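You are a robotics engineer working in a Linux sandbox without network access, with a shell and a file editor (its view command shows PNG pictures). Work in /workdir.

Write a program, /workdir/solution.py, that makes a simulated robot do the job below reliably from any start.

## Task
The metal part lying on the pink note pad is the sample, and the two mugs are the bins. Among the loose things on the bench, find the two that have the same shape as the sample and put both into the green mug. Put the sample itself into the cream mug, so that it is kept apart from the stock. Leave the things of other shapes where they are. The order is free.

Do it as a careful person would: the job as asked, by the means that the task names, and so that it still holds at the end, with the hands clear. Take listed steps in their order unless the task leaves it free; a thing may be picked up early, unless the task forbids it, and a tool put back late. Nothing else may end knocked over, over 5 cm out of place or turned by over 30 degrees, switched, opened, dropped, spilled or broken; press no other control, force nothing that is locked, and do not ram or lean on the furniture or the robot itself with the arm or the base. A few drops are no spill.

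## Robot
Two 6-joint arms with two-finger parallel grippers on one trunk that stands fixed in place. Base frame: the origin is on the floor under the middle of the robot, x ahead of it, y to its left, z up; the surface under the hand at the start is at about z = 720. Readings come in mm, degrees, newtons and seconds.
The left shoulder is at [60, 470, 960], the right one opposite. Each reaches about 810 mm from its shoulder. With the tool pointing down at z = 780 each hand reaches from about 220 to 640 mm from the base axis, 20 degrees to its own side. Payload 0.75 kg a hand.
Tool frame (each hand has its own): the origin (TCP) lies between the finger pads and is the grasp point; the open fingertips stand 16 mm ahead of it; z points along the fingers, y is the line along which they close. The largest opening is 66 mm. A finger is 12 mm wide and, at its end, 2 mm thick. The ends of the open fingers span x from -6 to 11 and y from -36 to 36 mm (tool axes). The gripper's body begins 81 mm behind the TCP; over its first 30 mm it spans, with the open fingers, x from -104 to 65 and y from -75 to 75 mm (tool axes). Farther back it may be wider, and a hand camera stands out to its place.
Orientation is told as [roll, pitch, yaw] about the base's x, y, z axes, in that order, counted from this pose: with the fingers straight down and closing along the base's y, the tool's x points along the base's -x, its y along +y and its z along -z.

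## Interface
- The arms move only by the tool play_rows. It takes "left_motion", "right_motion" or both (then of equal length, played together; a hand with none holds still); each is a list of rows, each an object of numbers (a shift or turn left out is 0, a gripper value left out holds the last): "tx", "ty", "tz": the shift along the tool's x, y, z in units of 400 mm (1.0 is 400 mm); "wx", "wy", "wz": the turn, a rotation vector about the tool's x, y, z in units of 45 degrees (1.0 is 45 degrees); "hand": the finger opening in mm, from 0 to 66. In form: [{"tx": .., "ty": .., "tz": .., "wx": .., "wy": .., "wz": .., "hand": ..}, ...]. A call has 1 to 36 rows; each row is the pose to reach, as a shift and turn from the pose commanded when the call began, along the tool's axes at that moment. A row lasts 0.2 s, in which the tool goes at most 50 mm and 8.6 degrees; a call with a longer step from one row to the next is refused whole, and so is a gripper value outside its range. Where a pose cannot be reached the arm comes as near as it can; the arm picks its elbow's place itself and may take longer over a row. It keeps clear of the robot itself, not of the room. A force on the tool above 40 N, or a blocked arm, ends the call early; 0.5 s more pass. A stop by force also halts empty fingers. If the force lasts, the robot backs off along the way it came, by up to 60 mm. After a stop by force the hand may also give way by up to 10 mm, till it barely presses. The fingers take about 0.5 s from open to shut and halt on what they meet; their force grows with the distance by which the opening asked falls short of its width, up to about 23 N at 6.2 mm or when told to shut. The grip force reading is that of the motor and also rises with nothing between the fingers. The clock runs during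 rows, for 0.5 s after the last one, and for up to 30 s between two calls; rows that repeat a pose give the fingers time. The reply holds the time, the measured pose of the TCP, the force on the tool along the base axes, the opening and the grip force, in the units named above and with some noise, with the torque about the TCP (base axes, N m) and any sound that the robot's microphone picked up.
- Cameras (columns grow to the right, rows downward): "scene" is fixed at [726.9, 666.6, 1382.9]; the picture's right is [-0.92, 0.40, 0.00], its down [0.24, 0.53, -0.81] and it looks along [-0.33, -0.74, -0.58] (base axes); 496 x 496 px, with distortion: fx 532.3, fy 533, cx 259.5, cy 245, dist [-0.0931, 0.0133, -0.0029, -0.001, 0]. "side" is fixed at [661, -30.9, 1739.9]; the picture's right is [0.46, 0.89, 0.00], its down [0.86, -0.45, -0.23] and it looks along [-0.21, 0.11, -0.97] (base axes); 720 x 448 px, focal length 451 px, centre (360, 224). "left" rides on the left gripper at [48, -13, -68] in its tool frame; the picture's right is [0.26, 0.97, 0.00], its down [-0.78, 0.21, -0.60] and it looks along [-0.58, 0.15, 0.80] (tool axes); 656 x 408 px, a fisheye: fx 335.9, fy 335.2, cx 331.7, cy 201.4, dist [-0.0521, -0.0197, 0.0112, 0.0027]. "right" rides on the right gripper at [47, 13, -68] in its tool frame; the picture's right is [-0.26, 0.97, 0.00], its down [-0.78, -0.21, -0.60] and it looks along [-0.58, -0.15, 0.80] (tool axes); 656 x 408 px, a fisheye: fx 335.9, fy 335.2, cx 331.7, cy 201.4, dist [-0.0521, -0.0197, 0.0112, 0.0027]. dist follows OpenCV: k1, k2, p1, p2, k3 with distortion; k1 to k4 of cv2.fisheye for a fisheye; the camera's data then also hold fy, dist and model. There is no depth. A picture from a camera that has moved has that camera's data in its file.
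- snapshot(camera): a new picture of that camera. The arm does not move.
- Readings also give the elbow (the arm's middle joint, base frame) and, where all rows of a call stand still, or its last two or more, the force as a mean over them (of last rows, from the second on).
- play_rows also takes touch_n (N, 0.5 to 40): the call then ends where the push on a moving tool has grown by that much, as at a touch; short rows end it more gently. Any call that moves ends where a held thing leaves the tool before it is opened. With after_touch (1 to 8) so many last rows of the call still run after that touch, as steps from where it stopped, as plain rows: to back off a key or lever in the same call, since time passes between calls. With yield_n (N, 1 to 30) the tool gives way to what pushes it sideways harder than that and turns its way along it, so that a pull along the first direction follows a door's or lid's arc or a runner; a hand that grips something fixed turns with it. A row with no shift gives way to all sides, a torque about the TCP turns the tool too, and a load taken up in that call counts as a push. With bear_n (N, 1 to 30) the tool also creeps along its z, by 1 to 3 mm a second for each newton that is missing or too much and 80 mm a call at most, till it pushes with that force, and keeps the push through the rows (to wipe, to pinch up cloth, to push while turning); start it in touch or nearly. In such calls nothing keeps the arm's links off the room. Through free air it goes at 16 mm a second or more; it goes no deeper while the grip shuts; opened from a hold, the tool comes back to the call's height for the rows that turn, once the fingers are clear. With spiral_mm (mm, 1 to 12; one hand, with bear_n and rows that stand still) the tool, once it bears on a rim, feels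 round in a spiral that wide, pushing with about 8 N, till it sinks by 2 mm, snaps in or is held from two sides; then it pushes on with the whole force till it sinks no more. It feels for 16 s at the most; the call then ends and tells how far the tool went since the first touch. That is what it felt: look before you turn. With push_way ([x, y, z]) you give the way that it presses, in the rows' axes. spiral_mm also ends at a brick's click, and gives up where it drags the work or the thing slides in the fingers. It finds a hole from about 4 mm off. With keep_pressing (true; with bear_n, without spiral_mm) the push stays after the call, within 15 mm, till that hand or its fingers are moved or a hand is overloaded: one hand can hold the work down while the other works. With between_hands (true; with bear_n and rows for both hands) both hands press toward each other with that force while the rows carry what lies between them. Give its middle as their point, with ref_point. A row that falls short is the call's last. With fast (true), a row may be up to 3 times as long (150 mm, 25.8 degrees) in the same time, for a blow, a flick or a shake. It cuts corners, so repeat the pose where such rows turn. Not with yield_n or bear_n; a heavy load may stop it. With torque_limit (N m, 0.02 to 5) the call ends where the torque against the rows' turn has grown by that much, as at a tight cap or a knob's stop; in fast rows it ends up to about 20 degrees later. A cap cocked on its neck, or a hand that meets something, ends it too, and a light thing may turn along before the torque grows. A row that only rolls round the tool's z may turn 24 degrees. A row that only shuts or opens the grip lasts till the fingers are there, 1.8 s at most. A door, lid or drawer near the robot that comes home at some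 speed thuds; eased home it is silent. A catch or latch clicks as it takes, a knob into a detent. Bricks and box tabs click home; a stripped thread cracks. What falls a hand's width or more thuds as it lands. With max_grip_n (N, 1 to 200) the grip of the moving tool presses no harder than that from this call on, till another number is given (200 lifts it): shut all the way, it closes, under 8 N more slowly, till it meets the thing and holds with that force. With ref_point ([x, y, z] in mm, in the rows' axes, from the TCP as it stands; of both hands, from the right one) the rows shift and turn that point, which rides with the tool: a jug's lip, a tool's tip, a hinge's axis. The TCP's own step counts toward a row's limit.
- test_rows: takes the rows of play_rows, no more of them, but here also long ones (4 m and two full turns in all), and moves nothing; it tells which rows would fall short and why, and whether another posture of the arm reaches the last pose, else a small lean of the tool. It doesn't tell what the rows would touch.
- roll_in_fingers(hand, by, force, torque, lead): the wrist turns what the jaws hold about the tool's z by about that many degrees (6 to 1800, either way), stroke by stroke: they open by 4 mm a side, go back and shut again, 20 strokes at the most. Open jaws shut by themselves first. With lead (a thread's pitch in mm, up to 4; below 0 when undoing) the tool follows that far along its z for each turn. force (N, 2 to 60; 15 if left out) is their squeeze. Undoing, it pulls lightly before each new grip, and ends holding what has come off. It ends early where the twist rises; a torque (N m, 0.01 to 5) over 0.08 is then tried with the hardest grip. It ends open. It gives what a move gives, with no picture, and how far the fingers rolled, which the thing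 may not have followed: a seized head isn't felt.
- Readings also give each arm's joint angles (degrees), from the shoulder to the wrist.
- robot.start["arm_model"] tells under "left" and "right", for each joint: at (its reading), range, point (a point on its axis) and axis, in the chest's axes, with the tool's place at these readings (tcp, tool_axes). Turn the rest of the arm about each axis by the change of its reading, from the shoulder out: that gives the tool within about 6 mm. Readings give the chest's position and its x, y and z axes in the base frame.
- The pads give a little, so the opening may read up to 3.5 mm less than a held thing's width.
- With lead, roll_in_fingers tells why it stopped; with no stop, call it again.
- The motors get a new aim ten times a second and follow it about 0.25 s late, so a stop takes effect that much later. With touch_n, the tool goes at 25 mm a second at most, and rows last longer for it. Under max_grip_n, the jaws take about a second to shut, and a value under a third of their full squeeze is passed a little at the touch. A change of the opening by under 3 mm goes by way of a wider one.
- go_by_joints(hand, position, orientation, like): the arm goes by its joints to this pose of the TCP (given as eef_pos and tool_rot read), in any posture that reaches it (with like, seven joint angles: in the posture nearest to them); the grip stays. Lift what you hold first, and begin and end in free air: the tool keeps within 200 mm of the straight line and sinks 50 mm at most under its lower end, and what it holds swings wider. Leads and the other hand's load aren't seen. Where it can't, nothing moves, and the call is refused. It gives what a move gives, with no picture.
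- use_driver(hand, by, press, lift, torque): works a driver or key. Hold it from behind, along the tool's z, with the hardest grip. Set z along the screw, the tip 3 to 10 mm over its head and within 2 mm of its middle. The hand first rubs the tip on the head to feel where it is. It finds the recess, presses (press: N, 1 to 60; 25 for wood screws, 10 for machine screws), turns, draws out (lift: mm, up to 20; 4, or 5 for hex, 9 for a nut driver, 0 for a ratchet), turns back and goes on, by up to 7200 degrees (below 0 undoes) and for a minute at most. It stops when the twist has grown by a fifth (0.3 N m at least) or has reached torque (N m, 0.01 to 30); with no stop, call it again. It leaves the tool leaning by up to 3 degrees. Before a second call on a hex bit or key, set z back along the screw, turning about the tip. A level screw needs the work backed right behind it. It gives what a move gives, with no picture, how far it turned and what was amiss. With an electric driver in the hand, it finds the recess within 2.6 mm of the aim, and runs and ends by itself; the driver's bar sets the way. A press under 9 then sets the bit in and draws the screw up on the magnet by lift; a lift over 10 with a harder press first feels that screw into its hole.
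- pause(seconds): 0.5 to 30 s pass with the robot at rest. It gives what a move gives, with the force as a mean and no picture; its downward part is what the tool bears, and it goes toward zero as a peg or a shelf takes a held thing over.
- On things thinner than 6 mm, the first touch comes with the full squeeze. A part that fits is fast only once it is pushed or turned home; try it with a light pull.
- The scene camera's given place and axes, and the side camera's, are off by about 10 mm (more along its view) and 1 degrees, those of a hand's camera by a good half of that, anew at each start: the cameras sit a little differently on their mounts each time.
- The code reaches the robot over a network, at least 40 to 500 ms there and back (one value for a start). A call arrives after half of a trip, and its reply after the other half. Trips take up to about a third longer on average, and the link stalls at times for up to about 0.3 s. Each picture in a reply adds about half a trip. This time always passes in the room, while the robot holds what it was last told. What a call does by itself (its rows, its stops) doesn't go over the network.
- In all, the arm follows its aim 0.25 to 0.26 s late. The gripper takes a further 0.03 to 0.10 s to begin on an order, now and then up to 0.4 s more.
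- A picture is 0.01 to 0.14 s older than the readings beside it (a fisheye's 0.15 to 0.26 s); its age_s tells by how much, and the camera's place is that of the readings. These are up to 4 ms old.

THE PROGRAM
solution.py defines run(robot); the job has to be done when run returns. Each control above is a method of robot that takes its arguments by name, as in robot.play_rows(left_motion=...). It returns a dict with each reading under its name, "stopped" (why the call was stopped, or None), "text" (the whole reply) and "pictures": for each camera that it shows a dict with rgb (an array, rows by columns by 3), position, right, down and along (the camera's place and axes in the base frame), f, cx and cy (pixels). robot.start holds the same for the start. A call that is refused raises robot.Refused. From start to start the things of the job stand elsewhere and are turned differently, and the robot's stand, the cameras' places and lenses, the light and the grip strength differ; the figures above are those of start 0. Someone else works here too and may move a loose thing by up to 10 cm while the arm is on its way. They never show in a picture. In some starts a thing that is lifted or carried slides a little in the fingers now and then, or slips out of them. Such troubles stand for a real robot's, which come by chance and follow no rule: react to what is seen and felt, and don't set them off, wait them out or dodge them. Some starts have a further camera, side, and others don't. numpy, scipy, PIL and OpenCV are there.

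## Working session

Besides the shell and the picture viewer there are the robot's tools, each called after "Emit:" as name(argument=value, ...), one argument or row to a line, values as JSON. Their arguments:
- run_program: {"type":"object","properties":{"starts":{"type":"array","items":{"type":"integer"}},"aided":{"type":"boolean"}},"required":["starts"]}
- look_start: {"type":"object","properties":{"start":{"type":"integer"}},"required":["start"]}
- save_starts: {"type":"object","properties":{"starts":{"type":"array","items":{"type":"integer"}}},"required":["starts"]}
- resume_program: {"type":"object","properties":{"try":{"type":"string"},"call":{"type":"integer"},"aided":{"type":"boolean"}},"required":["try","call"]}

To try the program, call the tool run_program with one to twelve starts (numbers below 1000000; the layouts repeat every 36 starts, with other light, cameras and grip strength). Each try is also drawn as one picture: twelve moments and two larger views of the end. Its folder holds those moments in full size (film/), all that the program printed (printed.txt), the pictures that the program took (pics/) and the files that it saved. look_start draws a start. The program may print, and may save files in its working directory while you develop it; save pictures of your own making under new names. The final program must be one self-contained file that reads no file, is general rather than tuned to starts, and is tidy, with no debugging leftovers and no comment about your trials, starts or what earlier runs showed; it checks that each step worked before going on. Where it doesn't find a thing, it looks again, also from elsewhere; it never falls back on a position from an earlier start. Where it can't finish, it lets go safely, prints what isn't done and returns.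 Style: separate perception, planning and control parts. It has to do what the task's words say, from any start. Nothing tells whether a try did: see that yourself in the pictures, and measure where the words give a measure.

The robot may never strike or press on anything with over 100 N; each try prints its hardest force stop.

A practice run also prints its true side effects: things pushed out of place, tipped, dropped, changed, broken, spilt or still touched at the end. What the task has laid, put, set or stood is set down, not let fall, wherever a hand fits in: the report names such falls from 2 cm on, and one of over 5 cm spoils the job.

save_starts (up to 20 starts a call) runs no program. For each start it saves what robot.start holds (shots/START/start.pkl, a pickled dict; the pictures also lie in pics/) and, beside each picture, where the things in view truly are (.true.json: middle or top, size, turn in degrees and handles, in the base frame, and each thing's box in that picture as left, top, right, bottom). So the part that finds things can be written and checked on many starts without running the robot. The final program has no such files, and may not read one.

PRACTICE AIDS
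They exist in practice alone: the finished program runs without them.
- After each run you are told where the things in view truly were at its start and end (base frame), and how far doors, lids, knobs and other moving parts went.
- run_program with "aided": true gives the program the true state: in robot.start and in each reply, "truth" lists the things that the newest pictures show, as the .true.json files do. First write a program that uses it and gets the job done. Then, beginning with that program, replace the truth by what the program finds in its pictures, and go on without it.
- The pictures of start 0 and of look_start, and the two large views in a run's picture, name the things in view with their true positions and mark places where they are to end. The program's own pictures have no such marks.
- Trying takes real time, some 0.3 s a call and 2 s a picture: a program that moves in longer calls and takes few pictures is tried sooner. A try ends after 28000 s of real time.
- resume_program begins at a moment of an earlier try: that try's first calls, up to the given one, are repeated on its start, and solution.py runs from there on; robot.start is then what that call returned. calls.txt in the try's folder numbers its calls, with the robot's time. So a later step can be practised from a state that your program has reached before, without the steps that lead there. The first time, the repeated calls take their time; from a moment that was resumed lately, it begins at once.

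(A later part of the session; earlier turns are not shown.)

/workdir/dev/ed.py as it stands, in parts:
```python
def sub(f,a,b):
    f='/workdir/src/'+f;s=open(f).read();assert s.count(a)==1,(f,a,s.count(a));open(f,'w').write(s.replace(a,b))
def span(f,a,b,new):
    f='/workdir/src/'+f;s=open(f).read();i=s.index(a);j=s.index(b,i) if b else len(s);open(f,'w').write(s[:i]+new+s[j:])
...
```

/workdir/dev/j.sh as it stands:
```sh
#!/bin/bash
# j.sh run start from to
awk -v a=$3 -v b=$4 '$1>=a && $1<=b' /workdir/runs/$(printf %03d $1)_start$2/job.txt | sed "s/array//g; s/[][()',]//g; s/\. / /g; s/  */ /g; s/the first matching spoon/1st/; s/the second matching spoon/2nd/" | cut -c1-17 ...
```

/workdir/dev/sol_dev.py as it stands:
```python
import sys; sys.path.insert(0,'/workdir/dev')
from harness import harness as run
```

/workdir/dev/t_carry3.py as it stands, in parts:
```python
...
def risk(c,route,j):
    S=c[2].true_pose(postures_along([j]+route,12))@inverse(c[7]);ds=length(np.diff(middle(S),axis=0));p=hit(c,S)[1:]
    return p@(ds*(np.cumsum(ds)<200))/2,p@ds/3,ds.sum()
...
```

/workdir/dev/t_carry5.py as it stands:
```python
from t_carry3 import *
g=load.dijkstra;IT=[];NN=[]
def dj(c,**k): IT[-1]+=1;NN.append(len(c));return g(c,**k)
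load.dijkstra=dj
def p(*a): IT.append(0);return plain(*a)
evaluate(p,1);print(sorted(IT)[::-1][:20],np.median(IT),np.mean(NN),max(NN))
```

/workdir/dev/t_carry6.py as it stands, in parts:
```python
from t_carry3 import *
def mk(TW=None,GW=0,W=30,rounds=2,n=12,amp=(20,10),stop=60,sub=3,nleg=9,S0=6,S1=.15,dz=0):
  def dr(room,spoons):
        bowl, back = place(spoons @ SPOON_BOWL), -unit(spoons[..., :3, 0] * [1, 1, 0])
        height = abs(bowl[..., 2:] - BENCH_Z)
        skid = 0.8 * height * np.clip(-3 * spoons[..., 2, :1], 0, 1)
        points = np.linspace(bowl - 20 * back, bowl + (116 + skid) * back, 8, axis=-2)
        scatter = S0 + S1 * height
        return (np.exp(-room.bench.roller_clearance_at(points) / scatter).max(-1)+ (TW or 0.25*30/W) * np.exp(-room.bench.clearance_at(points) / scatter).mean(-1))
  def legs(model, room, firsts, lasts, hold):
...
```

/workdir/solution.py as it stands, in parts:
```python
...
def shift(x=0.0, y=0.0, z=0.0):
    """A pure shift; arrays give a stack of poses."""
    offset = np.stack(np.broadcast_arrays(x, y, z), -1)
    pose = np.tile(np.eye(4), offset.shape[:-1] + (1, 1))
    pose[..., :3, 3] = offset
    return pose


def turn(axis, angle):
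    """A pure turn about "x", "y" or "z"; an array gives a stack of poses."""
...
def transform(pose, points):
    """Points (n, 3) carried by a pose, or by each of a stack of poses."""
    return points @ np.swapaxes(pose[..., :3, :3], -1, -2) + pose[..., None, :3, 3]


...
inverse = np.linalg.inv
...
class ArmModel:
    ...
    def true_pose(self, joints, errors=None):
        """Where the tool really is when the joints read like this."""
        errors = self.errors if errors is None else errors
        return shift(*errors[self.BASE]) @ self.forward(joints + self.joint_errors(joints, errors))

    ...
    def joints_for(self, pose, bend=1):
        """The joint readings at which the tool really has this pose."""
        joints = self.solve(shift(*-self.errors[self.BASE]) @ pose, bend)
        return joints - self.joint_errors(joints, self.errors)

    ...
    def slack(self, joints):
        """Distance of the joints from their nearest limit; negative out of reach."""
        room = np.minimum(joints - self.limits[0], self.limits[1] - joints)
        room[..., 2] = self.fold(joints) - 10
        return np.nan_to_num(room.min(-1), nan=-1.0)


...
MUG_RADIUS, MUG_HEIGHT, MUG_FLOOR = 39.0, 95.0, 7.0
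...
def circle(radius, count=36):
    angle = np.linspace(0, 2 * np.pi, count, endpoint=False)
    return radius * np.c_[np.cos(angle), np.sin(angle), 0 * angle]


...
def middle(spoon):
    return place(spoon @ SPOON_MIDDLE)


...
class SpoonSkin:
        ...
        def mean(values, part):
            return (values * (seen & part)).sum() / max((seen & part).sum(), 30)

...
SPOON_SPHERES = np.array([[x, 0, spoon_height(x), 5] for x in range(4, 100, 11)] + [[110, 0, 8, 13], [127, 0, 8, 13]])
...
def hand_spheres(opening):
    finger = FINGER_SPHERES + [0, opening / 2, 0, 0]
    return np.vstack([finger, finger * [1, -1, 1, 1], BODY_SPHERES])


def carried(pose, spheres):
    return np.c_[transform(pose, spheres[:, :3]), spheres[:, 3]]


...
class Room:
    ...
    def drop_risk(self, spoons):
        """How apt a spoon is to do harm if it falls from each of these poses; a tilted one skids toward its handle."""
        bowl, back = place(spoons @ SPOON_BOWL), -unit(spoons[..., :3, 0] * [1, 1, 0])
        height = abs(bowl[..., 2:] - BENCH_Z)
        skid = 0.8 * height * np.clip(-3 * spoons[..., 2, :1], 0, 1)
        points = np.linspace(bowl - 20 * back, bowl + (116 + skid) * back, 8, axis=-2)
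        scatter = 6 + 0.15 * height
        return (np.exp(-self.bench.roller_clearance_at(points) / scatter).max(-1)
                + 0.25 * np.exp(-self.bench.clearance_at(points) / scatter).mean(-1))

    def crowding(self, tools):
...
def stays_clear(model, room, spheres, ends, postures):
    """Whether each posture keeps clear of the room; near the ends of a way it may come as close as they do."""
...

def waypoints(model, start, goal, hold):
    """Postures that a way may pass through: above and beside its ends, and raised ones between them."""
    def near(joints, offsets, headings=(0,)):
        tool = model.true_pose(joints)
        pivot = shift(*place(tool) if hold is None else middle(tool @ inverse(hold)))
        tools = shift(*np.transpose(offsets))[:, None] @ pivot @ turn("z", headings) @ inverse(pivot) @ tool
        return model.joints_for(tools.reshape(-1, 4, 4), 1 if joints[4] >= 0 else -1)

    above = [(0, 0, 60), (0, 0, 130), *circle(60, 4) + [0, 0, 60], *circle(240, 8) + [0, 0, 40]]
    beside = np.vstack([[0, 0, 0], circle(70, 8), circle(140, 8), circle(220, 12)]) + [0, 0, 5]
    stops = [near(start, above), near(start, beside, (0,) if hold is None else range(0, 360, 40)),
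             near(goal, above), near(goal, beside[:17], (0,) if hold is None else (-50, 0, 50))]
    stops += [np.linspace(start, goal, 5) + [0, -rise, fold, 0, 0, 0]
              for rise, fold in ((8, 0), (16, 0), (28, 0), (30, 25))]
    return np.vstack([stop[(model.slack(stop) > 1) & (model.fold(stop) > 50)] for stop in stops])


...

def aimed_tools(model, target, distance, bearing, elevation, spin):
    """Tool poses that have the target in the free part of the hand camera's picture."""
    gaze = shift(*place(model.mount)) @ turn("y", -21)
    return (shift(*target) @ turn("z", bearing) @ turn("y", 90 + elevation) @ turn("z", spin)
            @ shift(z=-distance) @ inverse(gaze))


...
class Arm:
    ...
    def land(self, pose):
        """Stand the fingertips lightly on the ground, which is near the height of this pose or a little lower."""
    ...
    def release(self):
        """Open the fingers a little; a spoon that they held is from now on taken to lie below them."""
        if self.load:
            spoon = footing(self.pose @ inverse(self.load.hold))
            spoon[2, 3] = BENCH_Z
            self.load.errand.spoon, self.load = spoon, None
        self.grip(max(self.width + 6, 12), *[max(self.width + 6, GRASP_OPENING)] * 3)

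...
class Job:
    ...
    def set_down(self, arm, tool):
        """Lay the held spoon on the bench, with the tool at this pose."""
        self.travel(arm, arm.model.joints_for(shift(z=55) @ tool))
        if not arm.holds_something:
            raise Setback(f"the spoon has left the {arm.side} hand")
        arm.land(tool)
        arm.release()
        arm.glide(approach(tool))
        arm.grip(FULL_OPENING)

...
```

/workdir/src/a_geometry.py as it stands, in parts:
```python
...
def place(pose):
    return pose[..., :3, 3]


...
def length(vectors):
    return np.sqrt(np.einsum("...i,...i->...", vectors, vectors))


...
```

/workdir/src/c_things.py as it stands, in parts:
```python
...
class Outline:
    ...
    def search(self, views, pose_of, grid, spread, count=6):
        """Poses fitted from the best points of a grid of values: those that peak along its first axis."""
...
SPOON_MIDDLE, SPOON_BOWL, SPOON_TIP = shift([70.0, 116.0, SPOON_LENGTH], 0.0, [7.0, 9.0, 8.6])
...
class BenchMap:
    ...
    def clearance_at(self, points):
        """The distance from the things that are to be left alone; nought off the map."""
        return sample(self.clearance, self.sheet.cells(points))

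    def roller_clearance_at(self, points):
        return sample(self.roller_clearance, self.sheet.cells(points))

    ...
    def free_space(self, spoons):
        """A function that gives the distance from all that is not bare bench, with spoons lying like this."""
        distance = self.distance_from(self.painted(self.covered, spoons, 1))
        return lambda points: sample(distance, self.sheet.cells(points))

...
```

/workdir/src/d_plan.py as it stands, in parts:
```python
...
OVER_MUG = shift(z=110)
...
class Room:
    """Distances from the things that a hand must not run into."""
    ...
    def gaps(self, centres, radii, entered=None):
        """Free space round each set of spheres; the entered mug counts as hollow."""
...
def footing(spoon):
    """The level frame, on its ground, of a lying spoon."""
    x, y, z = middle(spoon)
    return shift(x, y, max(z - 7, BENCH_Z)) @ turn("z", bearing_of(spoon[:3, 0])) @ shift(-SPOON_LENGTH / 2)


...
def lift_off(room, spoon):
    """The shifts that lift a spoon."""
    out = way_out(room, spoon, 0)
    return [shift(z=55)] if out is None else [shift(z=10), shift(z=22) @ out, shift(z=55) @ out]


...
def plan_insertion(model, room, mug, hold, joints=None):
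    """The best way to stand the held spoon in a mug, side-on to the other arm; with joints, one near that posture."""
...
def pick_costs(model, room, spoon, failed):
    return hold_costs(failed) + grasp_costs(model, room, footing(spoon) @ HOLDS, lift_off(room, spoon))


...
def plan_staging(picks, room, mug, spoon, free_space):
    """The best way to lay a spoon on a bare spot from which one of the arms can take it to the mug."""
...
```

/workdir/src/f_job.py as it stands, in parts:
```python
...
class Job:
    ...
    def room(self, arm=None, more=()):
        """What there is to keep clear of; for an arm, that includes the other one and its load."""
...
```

```bash
cd /workdir/dev; python - <<'EOF'
s=open('t_carry6.py').read()
s=s.replace("def mk(TW","def mk(BW=0,BS=10,TW")
s=s.replace("    if GW:","    if BW: risks=risks+BW*np.exp(-room.gaps(place(poses@SPOON_BOWL)[...,None,:]-[0,0,25],0)/BS)\n    if GW:")
open('t_carry6.py','w').write(s)
EOF
export OMP_NUM_THREADS=1 OPENBLAS_NUM_THREADS=1
(timeout 570 python t_carry6.py "rounds=1,sub=2,W=100,TW=.15,BW=.5" "rounds=1,sub=2,W=100,TW=.15,BW=1"  "rounds=2,sub=2,W=100,TW=.15,BW=1,stop=150" > o1.txt 2>&1 &) ; timeout 570 python t_carry6.py "rounds=1,sub=2,W=100,TW=.15,BW=.3,BS=15" "rounds=1,sub=2,W=100,TW=.15,BW=1,stop=150" "rounds=1,sub=2,W=100,TW=.15,BW=1,stop=150,dz=15" > o2.txt 2>&1; sleep 45; cat o1.txt o2.txt
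```

```text
rounds=1,sub=2,W=100,TW=.15,BW=.5
90 risk,len,stops,wrong,things [  0.7   1.1 371.6   4.5   0.8  18.3] t 0.7 2.3
  gaps [[14.0, 18.0, 21.0, 27.0], [-5.0, 1.0, 9.0, 13.0], [-16.0, -12.0, -3.0, 4.0]]
rounds=1,sub=2,W=100,TW=.15,BW=1
90 risk,len,stops,wrong,things [  0.8   1.3 374.3   4.6   0.6  20.6] t 0.8 2.1
  gaps [[17.0, 20.0, 26.0, 30.0], [-1.0, 6.0, 14.0, 19.0], [-14.0, -9.0, 1.0, 12.0]]
rounds=2,sub=2,W=100,TW=.15,BW=1,stop=150
90 risk,len,stops,wrong,things [  0.7   1.2 364.9   4.1   1.3  15.6] t 1.1 3.8
  gaps [[15.0, 19.0, 26.0, 30.0], [-2.0, 6.0, 15.0, 19.0], [-13.0, -6.0, 1.0, 9.0]]
rounds=1,sub=2,W=100,TW=.15,BW=.3,BS=15
90 risk,len,stops,wrong,things [  0.7   1.2 370.2   4.5   0.8  17.9] t 0.7 2.0
  gaps [[14.0, 18.0, 21.0, 27.0], [-6.0, 2.0, 9.0, 16.0], [-15.0, -11.0, -3.0, 6.0]]
rounds=1,sub=2,W=100,TW=.15,BW=1,stop=150
90 risk,len,stops,wrong,things [  0.9   1.3 372.9   4.    0.4  18.9] t 0.8 2.2
  gaps [[16.0, 20.0, 25.0, 30.0], [-1.0, 4.0, 13.0, 19.0], [-14.0, -11.0, -1.0, 11.0]]
rounds=1,sub=2,W=100,TW=.15,BW=1,stop=150,dz=15
90 risk,len,stops,wrong,things [  0.8   1.2 371.1   4.    0.8  18.4] t 0.9 2.7
  gaps [[16.0, 20.0, 25.0, 29.0], [-2.0, 6.0, 13.0, 20.0], [-14.0, -11.0, -0.0, 8.0]]
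```

```bash
cd /workdir/dev; python - <<'EOF'
s=open('t_carry6.py').read()
s=s.replace("def mk(BW","def mk(MW=0,HW=0,BW")
s=s.replace("    if GW:","    hz=np.min([length((place(poses@SPOON_BOWL)-m.rim)[...,:2]) for m in room.mugs],0)\n    risks=risks+MW*(hz<50)+HW*np.exp(-np.maximum(hz-45,0)/15)\n    if GW:")
open('t_carry6.py','w').write(s)
EOF
export OMP_NUM_THREADS=1 OPENBLAS_NUM_THREADS=1
(timeout 570 python t_carry6.py "rounds=1,sub=2,W=100,TW=.15,BW=.5,MW=.3,stop=100" "rounds=2,sub=2,W=100,TW=.15,BW=.5,MW=.3,stop=100"  "rounds=2,sub=2,W=100,TW=.25,BW=.5,stop=100" > o1.txt 2>&1 &) ; timeout 570 python t_carry6.py "rounds=1,sub=2,W=100,TW=.15,HW=.3,stop=100" "rounds=2,sub=2,W=100,TW=.15,HW=.3,stop=100" "rounds=2,sub=2,n=8,W=100,TW=.15,BW=.5,MW=.3,stop=100" > o2.txt 2>&1; sleep 60; cat o1.txt o2.txt
```

```text
rounds=1,sub=2,W=100,TW=.15,BW=.5,MW=.3,stop=100
90 risk,len,stops,wrong,things [  0.7   1.1 376.1   4.    0.   17.6] t 0.8 1.6
  gaps [[14.0, 17.0, 20.0, 23.0], [-3.0, 2.0, 8.0, 16.0], [-20.0, -10.0, -1.0, 6.0]]
rounds=2,sub=2,W=100,TW=.15,BW=.5,MW=.3,stop=100
90 risk,len,stops,wrong,things [  0.7   1.  364.6   4.    0.   15.1] t 1.2 2.9
  gaps [[14.0, 17.0, 20.0, 23.0], [-2.0, 3.0, 8.0, 13.0], [-17.0, -11.0, -2.0, 3.0]]
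rounds=2,sub=2,W=100,TW=.25,BW=.5,stop=100
90 risk,len,stops,wrong,things [  0.7   1.1 360.6   4.5   0.4  13.8] t 1.2 3.4
  gaps [[14.0, 18.0, 21.0, 24.0], [-5.0, 2.0, 7.0, 12.0], [-16.0, -13.0, -6.0, 5.0]]
rounds=1,sub=2,W=100,TW=.15,HW=.3,stop=100
90 risk,len,stops,wrong,things [  0.7   1.  368.    3.9   0.   17.4] t 0.7 2.3
  gaps [[13.0, 15.0, 18.0, 21.0], [-4.0, -2.0, 5.0, 13.0], [-20.0, -13.0, -4.0, 3.0]]
rounds=2,sub=2,W=100,TW=.15,HW=.3,stop=100
90 risk,len,stops,wrong,things [  0.7   0.9 353.6   4.1   0.   16.9] t 1.0 3.7
  gaps [[14.0, 15.0, 18.0, 21.0], [-9.0, -1.0, 4.0, 11.0], [-17.0, -11.0, -5.0, 4.0]]
rounds=2,sub=2,n=8,W=100,TW=.15,BW=.5,MW=.3,stop=100
90 risk,len,stops,wrong,things [  0.8   1.  363.4   4.1   0.   15.3] t 0.8 1.8
  gaps [[12.0, 17.0, 20.0, 22.0], [-2.0, 2.0, 8.0, 15.0], [-14.0, -10.0, -3.0, 5.0]]
```

```bash
cd /workdir/dev; cat ed.py; cat build.sh; cat > t_rollers.py <<'EOF'
from t_carry3 import *
seen={}
for c in C:
    if c[0] in seen: continue
    d=c[3].roller_clearance_at(c[8]);e=c[3].clearance_at(c[8]);seen[c[0]]=1
    print(c[0][1:3]+'_'+c[0][9:],int(d[:30].max()),int(d[30:].max()),'|',int(e[:30].max()),int(e[30:].max()),end=' ;  ')
EOF
python t_rollers.py
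```

```text
def sub(f,a,b):
    f='/workdir/src/'+f;s=open(f).read();assert s.count(a)==1,(f,a,s.count(a));open(f,'w').write(s.replace(a,b))
def span(f,a,b,new):
    f='/workdir/src/'+f;s=open(f).read();i=s.index(a);j=s.index(b,i) if b else len(s);open(f,'w').write(s[:i]+new+s[j:])
A,B,C,D,E,F='a_geometry.py b_calib.py c_things.py d_plan.py e_control.py f_job.py'.split()
#!/bin/bash
cd /workdir; cat src/*.py > solution.py
python - <<'P'
import ast,re
s=open('/workdir/solution.py').read();t=ast.parse(s)
for i,l in enumerate(s.splitlines(),1):
    if len(l)>120: print('long',i,len(l))
    if l!=l.rstrip(): print('trail',i)
names=set()
for n in ast.walk(t):
    if isinstance(n,(ast.FunctionDef,ast.ClassDef)): names.add(n.name)
    if isinstance(n,ast.Name) and isinstance(n.ctx,ast.Store): names.add(n.id)
    if isinstance(n,ast.Attribute) and isinstance(n.ctx,ast.Store): names.add(n.attr)
    if isinstance(n,ast.alias): names.add((n.asname or n.name))
    if isinstance(n,ast.arg): names.add(n.arg)
print('unused',[n for n in names if len(re.findall(r'\b'+n+r'\b',s))<2])
print('4blank',len(re.findall(r'\n\n\n\n',s)),'lines',len(s.splitlines()))
P
21_110 5 0 | 7 0 ;  21_111 5 0 | 7 0 ;  21_112 1 0 | 4 2 ;  21_113 3 0 | 5 0 ;  21_114 6 0 | 8 0 ;  21_115 3 0 | 5 0 ;  21_116 7 0 | 9 0 ;  21_117 5 0 | 7 0 ;  22_116 5 0 | 7 0 ;  22_118 3 0 | 5 0 ;  22_119 3 0 | 5 0 ;  22_120 11 0 | 13 0 ;  22_121 5 0 | 8 0 ;  22_122 7 5 | 10 7 ;  22_123 1 0 | 3 0 ;  22_124 8 0 | 10 0 ;  22_125 1 0 | 3 0 ;  22_126 3 0 | 6 0 ;  24_128 3 0 | 5 0 ;  24_129 3 0 | 5 0 ;  24_130 6 0 | 8 0 ;  24_131 5 0 | 7 0 ;  24_132 5 0 | 8 0 ;  24_133 7 0 | 10 0 ;  24_134 1 0 | 3 0 ;  24_136 7 0 | 10 0 ;  25_133 7 0 | 10 0 ;  25_137 3 0 | 6 0 ;  25_138 5 0 | 8 0 ;  25_139 3 0 | 6 0 ;  25_140 7 0 | 9 2 ;  25_141 1 0 |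 4 0 ;  25_142 3 186 | 5 0 ;  25_143 6 0 | 9 0 ;  14_27 5 0 | 7 0 ;  
```

```bash
cd /workdir/dev; cat > forces2.py <<'EOF'
import glob,re,numpy as np
rows=[]
for d in sorted(glob.glob('/workdir/runs/*')):
    if int(d[14:17])<21: continue
    try: SL=[None]+open(d+'/spy.txt').read().splitlines();J=open(d+'/job.txt').read().splitlines()
    except: continue
    def P(n):
        m=re.findall(r'\[([-\d.]+), ([-\d.]+), ([-\d.]+)\]',SL[n]);return np.array(m[:2],float)
    for k,l in enumerate(J):
        if ' land ' in l:
            n=int(l.split()[0]);a=P(n-1);b=P(n-2)
            rows.append((round(np.linalg.norm(a[1])),d[14:],n,'pick' if 'spoon_below' in J[k-1] else 'set',a[0].round().tolist(),a[1].round().tolist(),round(b[0][2]-a[0][2],1)))
for kind in('pick','set'):
    R=[r for r in rows if r[3]==kind];print(kind,len(R),np.percentile([r[0] for r in R],[10,50,90,99,100]))
    for r in sorted(R)[::-1][:7]: print('  ',*r)
EOF
python forces2.py
```

```text
pick 315 [15. 22. 29. 34. 38.]
   38 028_start163 228 pick [217.0, 243.0, 739.0] [-4.0, 12.0, 36.0] 7.3
   37 021_start117 150 pick [302.0, -15.0, 734.0] [-16.0, 30.0, 14.0] 0.0
   36 024_start129 171 pick [226.0, 232.0, 737.0] [-9.0, 16.0, 30.0] 7.1
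   34 029_start165 301 pick [223.0, 231.0, 737.0] [-10.0, 12.0, 30.0] 6.9
   34 026_start144 123 pick [346.0, 3.0, 740.0] [-18.0, 26.0, 13.0] 8.5
   34 023_start127 160 pick [366.0, -28.0, 736.0] [-17.0, 27.0, 10.0] 9.1
   33 026_start19 320 pick [217.0, 242.0, 739.0] [-10.0, 12.0, 30.0] 6.2
set 65 [14.4  20.   25.6  35.36 36.  ]
   36 028_start163 243 set [309.0, 240.0, 740.0] [-12.0, 16.0, 30.0] 8.0
   35 025_start142 184 set [294.0, -329.0, 739.0] [-14.0, -11.0, 30.0] 9.0
   34 023_start127 285 set [309.0, 240.0, 740.0] [-13.0, 14.0, 28.0] 6.9
   30 029_start165 313 set [307.0, 234.0, 738.0] [-10.0, 11.0, 26.0] 7.5
   27 026_start19 333 set [310.0, 240.0, 740.0] [-9.0, 8.0, 25.0] 7.6
   27 023_start127 324 set [324.0, 249.0, 736.0] [-13.0, 11.0, 20.0] 11.0
   26 029_start164 220 set [433.0, -77.0, 744.0] [-15.0, -16.0, 13.0] 3.5
```

```bash
cd /workdir/dev; for a in "28 163 228" "28 163 243" "24 129 171" "25 142 184" "23 127 285" "21 117 150" "26 144 123"; do set -- $a; ./j.sh $1 $2 $3 $3; awk -v n=$3 '$1>=n-3 && $1<=n' /workdir/runs/$(printf %03d $1)_start$2/spy.txt | cut -c1-80; done; python - <<'EOF'
import glob,re,numpy as np
Z=[]
for d in sorted(glob.glob('/workdir/runs/*/job.txt')):
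    if int(d[14:17])<21: continue
    for l in open(d):
        if ' land ' in l:
            m=re.search(r'\[([^\]]*)\]',l);Z.append(float(m[1].replace(',',' ').split()[2]))
print(len(Z),np.percentile(Z,[0,1,10,50,90,99,100]))
EOF
```

```text
228 land -1.4 1.1 3.5 723.5 2.9 1.7 13.8
225 play_rows left 379.2  [232.9, 244.9, 779.3] [-6.8, 5.4, 4.2] 21.8 ('t', 226,
226 play_rows left 381.1  [219.1, 242.5, 746.0] [4.5, -2.3, 4.8] 21.8 ('t', 226,
227 play_rows left 383.3  [217.4, 243.4, 738.7] [-4.1, 11.8, 36.1] 21.1 ('t', 22
228 play_rows left 384.4  [217.3, 243.4, 738.6] [2.9, 1.7, 13.8] 21.1 ('t', 226,
243 land 2.1 -1.7 3.6 723.7 -2.1 2.7 4.1
240 go_by_joints left 404.8  [307.9, 241.9, 791.5] [-4.7, 10.8, 4.6] 5.5 ('t', 2
241 play_rows left 406.9  [307.7, 241.7, 747.9] [-4.3, 7.0, 7.0] 5.5 ('t', 297, 
242 play_rows left 409.4  [309.3, 239.8, 739.9] [-12.3, 15.6, 29.8] 5.7 ('t', 29
243 play_rows left 410.5  [309.8, 239.3, 740.1] [-2.1, 2.7, 4.1] 5.5 ('t', 299, 
171 land 0.6 0.2 3 723.0 -1.1 4.9 8.9
168 play_rows left 230.1  [236.7, 236.1, 779.0] [8.9, -5.7, -7.1] 21.6 ('t', 232
169 play_rows left 231.7  [225.2, 233.5, 744.0] [4.1, -1.0, 5.1] 21.6 ('t', 232,
170 play_rows left 233.7  [225.7, 232.4, 736.9] [-9.2, 16.1, 30.3] 20.2 ('t', 23
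171 play_rows left 234.4  [225.6, 232.6, 737.0] [-1.1, 4.9, 8.9] 20.3 ('t', 232,
184 land 0.7 -0.4 1.6 721.6 -5.0 -3.3 9.2
181 go_by_joints right 278.1  [291.5, -323.0, 794.2] [6.5, 6.1, -1.7] 5.9 ('t', 
182 play_rows right 280.0  [290.3, -327.9, 748.0] [-6.4, -6.0, 7.5] 5.9 ('t', 40
183 play_rows right 282.1  [293.5, -328.8, 739.0] [-14.3, -10.8, 29.8] 6.2 ('t',
184 play_rows right 283.0  [293.5, -328.7, 739.1] [-5.0, -3.3, 9.2] 6.2 ('t', 40
285 land 1.4 -2.7 3.9 723.9 -2.6 3.3 2.7
282 go_by_joints left 475.9  [308.2, 240.1, 791.5] [2.5, -2.6, 4.9] 5.6 ('t', 29
283 play_rows left 477.9  [307.0, 241.5, 746.9] [-5.8, 8.5, 7.6] 5.6 ('t', 299, 
284 play_rows left 480.1  [308.7, 239.8, 740.0] [-12.6, 13.7, 28.2] 5.6 ('t', 30
285 play_rows left 481.1  [309.4, 238.9, 740.1] [-2.6, 3.3, 2.7] 5.6 ('t', 301, 
150 land -0.4 -0.7 -2.4 717.6 -6.0 10.9 0.4
147 play_rows left 237.8  [302.1, -15.3, 748.2] [-2.1, 2.8, 5.4] 22.0 ('t', 399,
148 play_rows left 240.2  [301.8, -14.5, 733.5] [-10.4, 19.5, 8.3] 22.0 ('t', 39
149 play_rows left 241.8  [301.9, -14.9, 733.5] [-16.1, 30.3, 14.0] 22.5 ('t', 3
150 play_rows left 242.8  [301.9, -14.8, 733.5] [-6.0, 10.9, 0.4] 22.0 ('t', 399
123 land 0.4 -0.6 0.9 720.9 3.3 -4.5 4.4
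120 play_rows left 168.4  [347.8, 5.1, 787.5] [4.1, -5.7, 4.9] 22.0 ('t', 462, 2
121 play_rows left 170.1  [345.8, 3.9, 748.7] [-14.4, 20.3, 4.9] 22.0 ('t', 462,
122 play_rows left 172.1  [345.9, 3.4, 740.2] [-17.7, 26.1, 13.2] 20.9 ('t', 462
123 play_rows left 172.8  [346.0, 3.4, 740.2] [3.3, -4.5, 4.4] 21.3 ('t', 462, 2
380 [-4.6   -2.621 -1.3    0.4    2.9    6.884 10.4  ]
```

```bash
cd /workdir/dev; cat > e2.py <<'EOF'
from ed import *
sub(D,'''                + 0.25 * np.exp(-self.bench.clearance_at(points) / scatter).mean(-1))
''','''                + 0.15 * np.exp(-self.bench.clearance_at(points) / scatter).mean(-1))

    def mug_risk(self, spoons):
        """How apt a spoon at each of these poses is to brush a mug if it sags in the fingers, or to fall into one."""
        bowls = place(spoons @ SPOON_BOWL)
        above = sum(length((bowls - mug.rim)[..., :2]) < MUG_RADIUS + 10 for mug in self.mugs)
        return 0.5 * np.exp(-self.gaps(bowls[..., None, :] - [0, 0, 25], 0) / 10) + 0.3 * above
''')
span(D,'def waypoints(','def aimed_tools(','''def postures_near(model, joints, hold, offsets, headings=(0,)):
    """The postures that shift a hand, or the spoon in it, by these offsets and turn it level by these headings."""
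    tool = model.true_pose(joints)
    pivot = shift(*place(tool) if hold is None else middle(tool @ inverse(hold)))
    tools = shift(*np.transpose(offsets))[:, None] @ pivot @ turn("z", headings) @ inverse(pivot) @ tool
    return model.joints_for(tools.reshape(-1, 4, 4), 1 if joints[4] >= 0 else -1)


def waypoints(model, start, goal, hold):
    """Postures that a way may pass through: above and beside its ends, and raised ones between them."""
    above = [(0, 0, 60), (0, 0, 130), *circle(60, 4) + [0, 0, 60], *circle(240, 8) + [0, 0, 40]]
    beside = np.vstack([[0, 0, 0], circle(70, 8), circle(140, 8), circle(220, 12)]) + [0, 0, 5]
    stops = [postures_near(model, start, hold, above),
             postures_near(model, start, hold, beside, (0,) if hold is None else range(0, 360, 40)),
             postures_near(model, goal, hold, above),
             postures_near(model, goal, hold, beside[:17], (0,) if hold is None else (-50, 0, 50))]
    stops += [np.linspace(start, goal, 5) + [0, -rise, fold, 0, 0, 0]
              for rise, fold in ((8, 0), (16, 0), (28, 0), (30, 25))]
    return np.vstack(stops)


def fine_waypoints(model, start, route, hold):
    """Postures on and close by a route, by which it can be bettered."""
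    along = np.linspace([start, *route[:-1]], route, 2, endpoint=False).reshape(-1, 6)
    return np.vstack([postures_near(model, joints, hold, [(0, 0, 0), *circle(20, 6)], (-10, 0, 10))
                      for joints in along])


def leg_costs(model, room, firsts, lasts, hold):
    """The cost of each move between two postures: its length, and the harm that a held spoon could do on the way."""
    poses = model.true_pose(np.linspace(firsts, lasts, 9)) @ (np.eye(4) if hold is None else inverse(hold))
    steps = length(np.diff(transform(poses, SPOON_SPHERES[::5, :3]), axis=0)).mean(-1)
    if hold is None:
        return 60 + steps.sum(0)
    risks = room.drop_risk(poses) + room.mug_risk(poses)
    return 100 + (steps * (1 + 100 * (risks[:-1] + risks[1:]))).sum(0)


def plan_route(model, room, start, goal, opening, hold=None):
    """The postures of the cheapest free way from one to another, or None. Moves are checked once they are chosen."""
    def clear(postures):
        return stays_clear(model, room, spheres, [start, goal], postures)

    def route_by(stops):
        stops = stops[(model.slack(stops) > 1) & (model.fold(stops) > 50)]
        stops = np.vstack([goal, start, stops[clear(stops)]])
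        first, last = np.triu_indices(len(stops), 1)
        costs = np.zeros((len(stops), len(stops)))
        costs[first, last] = costs[last, first] = leg_costs(model, room, stops[first], stops[last], hold)
        for _ in range(600):
            distances, onward = dijkstra(costs, indices=0, return_predecessors=True)
            if np.isinf(distances[1]):
                break
            way = [1]
            while way[-1]:
                way.append(onward[way[-1]])
            first, last = np.array(way[:-1]), np.array(way[1:])
            blocked = ~clear(np.linspace(stops[first], stops[last], 25)).all(0)
            if not blocked.any():
                return list(stops[last])
            costs[first[blocked], last[blocked]] = costs[last[blocked], first[blocked]] = np.inf
        return None

    spheres = hand_spheres(opening)
    if hold is not None:
        spheres = np.vstack([spheres, carried(inverse(hold), SPOON_SPHERES)])
    if (hold is None or abs(goal - start).max() < 15) and clear(np.linspace(start, goal, 25)).all():
        return [goal]
    route = route_by(waypoints(model, start, goal, hold))
    if route is None or hold is None:
        return route
    return route_by(fine_waypoints(model, start, route, hold)) or route


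''')
sub(F,'''        arm.land(tool)
        arm.release()''','''        arm.land(shift(z=4) @ tool)
        arm.release()''')
EOF
cp -r ../src src_v4; python e2.py; ./build.sh; cp ../solution.py sol_v5.py; cp sol_v4.py ../solution.py; grep -n "MUG_RADIUS *[=,]" ../src/*.py | head -3
export OMP_NUM_THREADS=1 OPENBLAS_NUM_THREADS=1; (timeout 500 python t_carry5.py > o2.txt 2>&1 &); timeout 500 python t_carry6.py plain; sleep 10; cat o2.txt
```

```text
unused []
4blank 0 lines 2075
../src/c_things.py:5:MUG_RADIUS, MUG_HEIGHT, MUG_FLOOR = 39.0, 95.0, 7.0
../src/c_things.py:328:        cup = self.rim + np.vstack([circle(MUG_RADIUS, 16), circle(MUG_RADIUS - 2, 16) - [0, 0, MUG_HEIGHT]])
../src/d_plan.py:53:            out, up = length(offset[..., :2]) - MUG_RADIUS, np.maximum(offset[..., 2], 0)
plain
90 risk,len,stops,wrong,things [  0.8   1.2 377.5   4.    0.   17.6] t 0.7 1.4
  gaps [[14.0, 17.0, 20.0, 24.0], [-2.0, 2.0, 10.0, 15.0], [-14.0, -10.0, -1.0, 5.0]]
90 [  0.8   1.2 377.5] stops 4.0 t 0.7 1.5
[('24_133', 168, 11, 7, 461), ('25_141', 294, 0, 7, 460), ('24_132', 161, 6, 6, 375), ('21_114', 189, 4, 5, 345), ('22_122', 132, 3, 4, 389), ('25_137', 139, 0, 4, 331), ('25_137', 241, 4, 3, 427), ('24_134', 199, 5, 3, 315)]
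[389, 238, 212, 82, 52, 52, 35, 31, 28, 21, 18, 17, 16, 14, 14, 11, 11, 10, 10, 10] 3.0 129.10280373831776 246
```

```bash
cd /workdir/dev; cat > t_iter.py <<'EOF'
from t_carry3 import *
if sys.argv[1]=='old': exec(compile(open('src_v4/d_plan.py').read(),'x','exec'),load.__dict__)
g=load.dijkstra;IT=[];last=[None]
def dj(c,**k):
    if c is not last[0]: IT[-1].append(0);last[0]=c
    IT[-1][-1]+=1;return g(c,**k)
load.dijkstra=dj
res={'mug':[],'stage':[]}
for c in C:
    r,n,M,B,mugs,col,tool,h,P,sp=c
    if col=='cream' and n%4: continue
    room=load.Room(B,mugs.values());j=M.joints_for(lift_off(room,sp)[-1]@tool)
    I=plan_insertion(M,room,mugs[col],h,j);goals=[]
    if np.isfinite(I.cost): goals.append(('mug',M.joints_for(OVER_MUG@I.tool,I.bend)))
    if middle(sp)[0]<290:
        t=plan_staging({M:pick_costs(M,room,sp,[])},room,mugs[col],sp,B.free_space([]))
        if t.side:
            h2=t.hold;goals.append(('stage',M.joints_for(shift(z=55)@t.spot@h2)))
    for kind,goal in goals:
        if kind=='stage': h=h2;j=M.joints_for(lift_off(room,sp)[-1]@footing(sp)@h);c=c[:7]+(h,)+c[8:]
        IT.append([]);t=time.process_time();route=load.plan_route(M,room,j,goal,6,h);t=time.process_time()-t
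        res[kind].append((IT[-1],round(t,1),route is not None,route and risk(c,route,j),route and len(route),r,n))
for k,v in res.items():
    ok=[x for x in v if x[2]]
    print(k,len(v),'none',len(v)-len(ok),'risk',np.mean([x[3] for x in ok],0),'stops',np.mean([x[4] for x in ok]),[(x[0],x[1]) for x in sorted(v,key=lambda x:-max(x[0]+[0]))[:8]])
EOF
export OMP_NUM_THREADS=1 OPENBLAS_NUM_THREADS=1; (timeout 560 python t_iter.py old > o2.txt 2>&1 &); timeout 560 python t_iter.py new; cat o2.txt
```

```text
mug 90 none 0 risk [  0.8   1.2 377.5] stops 3.966666666666667 [([5, 384], 1.3), ([3, 235], 1.0), ([36, 176], 1.4), ([6, 76], 1.0), ([9, 43], 0.7), ([10, 42], 0.9), ([9, 26], 0.8), ([7, 24], 1.2)]
stage 27 none 0 risk [  3.6   2.6 220.3] stops 3.5925925925925926 [([83, 32], 0.4), ([1, 72], 0.7), ([46, 4], 0.6), ([13, 15], 0.2), ([2, 10], 0.5), ([2, 7], 0.3), ([1, 6], 0.7), ([4, 3], 0.4)]
mug 90 none 0 risk [  1.3   2.4 400. ] stops 3.088888888888889 [([73], 0.5), ([43], 0.5), ([34], 0.2), ([25], 0.2), ([22], 0.2), ([21], 0.5), ([20], 0.2), ([17], 0.8)]
stage 27 none 0 risk [  4.3   3.9 215.8] stops 2.6666666666666665 [([73], 0.2), ([48], 0.2), ([15], 0.1), ([8], 0.2), ([7], 0.2), ([6], 0.2), ([2], 0.1), ([2], 0.3)]
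```

```bash
cd /workdir; cp dev/sol_dev.py solution.py
```

```text
(no output)
```

Emit:
run_program(
  starts=[1042,1099,1104],
  aided=true,
)

```text
start 1042: the program ran to its end; ended at 360 s after 255 calls; force stops 0; side effects: none; picture: runs/050_start1042/film.png
truly, at the start (base frame, mm): teaspoon middle [386.0, 218.0, 727.0], turned -176.0 degrees; mug middle [403.0, -16.0, 767.0], turned -3.0 degrees; teaspoon middle [203.0, 31.0, 727.0], turned 0.0 degrees; teaspoon middle [395.0, -220.0, 736.0], turned -90.0 degrees; mug middle [560.0, -68.0, 767.0], turned 85.0 degrees; pencil middle [260.0, 100.0, 724.0], turned -5.0 degrees; usb stick middle [245.0, -170.0, 724.0], turned -90.0 degrees; room key middle [315.0, 20.0, 721.0], turned -90.0 degrees; sticky notes middle [395.0, -220.0, 725.0], turned -90.0 degrees; marker pen middle [300.0, 290.0, 729.0], turned -10.0 degrees; front left coiled white cable wide plug middle [606.0, 189.0, 735.0], turned 36.0 degrees; coiled ivory cable small plug middle [618.0, 104.0, 732.0], turned -163.0 degrees; coiled ivory cable middle [637.0, 126.0, 727.0]; front left coiled white cable middle [626.0, 188.0, 727.0]; front left coiled white cable small plug middle [630.0, 211.0, 734.0], turned 56.0 degrees; coiled ivory cable wide plug middle [658.0, 121.0, 735.0], turned -150.0 degrees
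truly, at the end (base frame, mm): teaspoon middle [408.0, -17.0, 791.0], turned -179.0 degrees; mug middle [403.0, -16.0, 767.0], turned -3.0 degrees; teaspoon middle [401.0, -11.0, 788.0], turned -160.0 degrees; teaspoon middle [565.0, -66.0, 790.0], turned -115.0 degrees; mug middle [560.0, -68.0, 767.0], turned 85.0 degrees; marker pen middle [300.0, 290.0, 729.0], turned -10.0 degrees; sticky notes middle [404.0, -218.0, 725.0], turned -92.0 degrees
truly, parts that move: right lamp switch turns from -7 (shut) to 7 (open) degrees: 7 at the start, 7 to 7 on the way, 7 at the end; left lamp switch turns from -7 (shut) to 7 (open) degrees: -7 at the start, -7 to -7 on the way, -7 at the end
120 the first matching spoon is no longer under the hand.

start 1099: the program ran to its end; ended at 371 s after 271 calls; force stops 0; side effects: none; picture: runs/050_start1099/film.png
truly, at the start (base frame, mm): teaspoon middle [226.0, 240.0, 727.0], turned 10.0 degrees; mug middle [475.0, 244.0, 767.0], turned -125.0 degrees; teaspoon middle [367.0, -8.0, 727.0], turned 81.0 degrees; teaspoon middle [395.0, -170.0, 736.0], turned -90.0 degrees; mug middle [535.0, -25.0, 767.0], turned 66.0 degrees; sticky notes middle [395.0, -170.0, 725.0], turned -90.0 degrees; usb stick middle [245.0, -120.0, 724.0], turned -90.0 degrees; pencil middle [260.0, 150.0, 724.0], turned -5.0 degrees; room key middle [315.0, 70.0, 721.0], turned -90.0 degrees; marker pen middle [300.0, 340.0, 729.0], turned -10.0 degrees; front left coiled white cable wide plug middle [606.0, 239.0, 735.0], turned 36.0 degrees
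truly, at the end (base frame, mm): teaspoon middle [499.0, 254.0, 789.0], turned 163.0 degrees; mug middle [475.0, 244.0, 767.0], turned -125.0 degrees; teaspoon middle [504.0, 251.0, 790.0], turned 160.0 degrees; teaspoon middle [530.0, -22.0, 790.0], turned -101.0 degrees; mug middle [535.0, -25.0, 767.0], turned 66.0 degrees; marker pen middle [300.0, 340.0, 729.0], turned -10.0 degrees; right white pillow middle [630.0, -606.0, 794.0]
truly, parts that move: right lamp switch turns from -7 (shut) to 7 (open) degrees: 7 at the start, 7 to 7 on the way, 7 at the end; left lamp switch turns from -7 (shut) to 7 (open) degrees: -7 at the start, -7 to -7 on the way, -7 at the end

start 1104: the program ran to its end; ended at 412 s after 256 calls; force stops 0; side effects: none; picture: runs/050_start1104/film.png
truly, at the start (base frame, mm): teaspoon middle [285.0, 189.0, 727.0], turned 8.0 degrees; mug middle [512.0, 188.0, 767.0], turned 152.0 degrees; teaspoon middle [247.0, 2.0, 727.0], turned -76.0 degrees; teaspoon middle [445.0, -220.0, 736.0], turned -90.0 degrees; mug middle [603.0, -86.0, 767.0], turned 167.0 degrees; usb stick middle [295.0, -170.0, 724.0], turned -90.0 degrees; marker pen middle [350.0, 290.0, 729.0], turned -10.0 degrees; pencil middle [310.0, 100.0, 724.0], turned -5.0 degrees; sticky notes middle [445.0, -220.0, 725.0], turned -90.0 degrees; room key middle [365.0, 20.0, 721.0], turned -90.0 degrees; front left coiled white cable wide plug middle [656.0, 189.0, 735.0], turned 36.0 degrees; front left coiled white cable small plug middle [680.0, 211.0, 734.0], turned 56.0 degrees; front left coiled white cable middle [676.0, 188.0, 727.0]; coiled ivory cable small plug middle [668.0, 104.0, 732.0], turned -163.0 degrees; coiled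 ivory cable middle [687.0, 126.0, 727.0]; back left coiled white cable small plug middle [716.0, 208.0, 737.0], turned 152.0 degrees
truly, at the end (base frame, mm): teaspoon middle [531.0, 163.0, 788.0], turned 131.0 degrees; mug middle [512.0, 188.0, 767.0], turned 152.0 degrees; teaspoon middle [548.0, 172.0, 791.0], turned 163.0 degrees; teaspoon middle [635.0, -74.0, 791.0], turned -133.0 degrees; mug middle [603.0, -86.0, 767.0], turned 167.0 degrees; marker pen middle [350.0, 290.0, 729.0], turned -10.0 degrees; sticky notes middle [447.0, -218.0, 725.0], turned -91.0 degrees
truly, parts that move: left bench drawer slides from 0 (shut) to 360 (open) mm: 0 at the start, 0 to 0 on the way, 0 at the end; right bench drawer slides from 0 (shut) to 360 (open) mm: 0 at the start, 0 to 0 on the way, 0 at the end; right lamp switch turns from -7 (shut) to 7 (open) degrees: 7 at the start, 7 to 7 on the way, 7 at the end
77 the right arm stopped: stopped (right hand): the held thing left the tool
147 the left arm stopped: stopped (left hand): the held thing left the tool
```

```bash
cd /workdir; cp dev/sol_v5.py solution.py; md5sum solution.py; cd dev; sed -i 's/<21: continue/<int(__import__("sys").argv[1]): continue/' forces2.py; python forces2.py 50
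```

```text
726045dff77be5882f9968bbc6074ceb  solution.py
pick 14 [18.3 24.5 35.4 39.  39. ]
   39 050_start1099 206 pick [220.0, 243.0, 739.0] [-10.0, 16.0, 34.0] 7.5
   39 050_start1042 189 pick [192.0, 29.0, 748.0] [-11.0, -33.0, 18.0] 5.2
   27 050_start1104 144 pick [247.0, 21.0, 744.0] [-10.0, 21.0, 14.0] 10.2
   27 050_start1042 217 pick [305.0, -322.0, 739.0] [-13.0, -5.0, 23.0] 10.5
   27 050_start1042 73 pick [397.0, -198.0, 747.0] [-14.0, -12.0, 19.0] 5.5
   26 050_start1099 126 pick [364.0, -34.0, 736.0] [-12.0, -19.0, 13.0] 9.1
   25 050_start1099 237 pick [324.0, 251.0, 736.0] [-12.0, 12.0, 19.0] 11.5
set 3 [14.6 29.  29.  29.  29. ]
   29 050_start1099 219 set [309.0, 242.0, 740.0] [-10.0, 13.0, 24.0] 9.6
   29 050_start1042 200 set [293.0, -327.0, 740.0] [-10.0, -9.0, 26.0] 8.6
   11 050_start1099 136 set [355.0, -31.0, 737.0] [-0.0, 0.0, 11.0] -0.2
```

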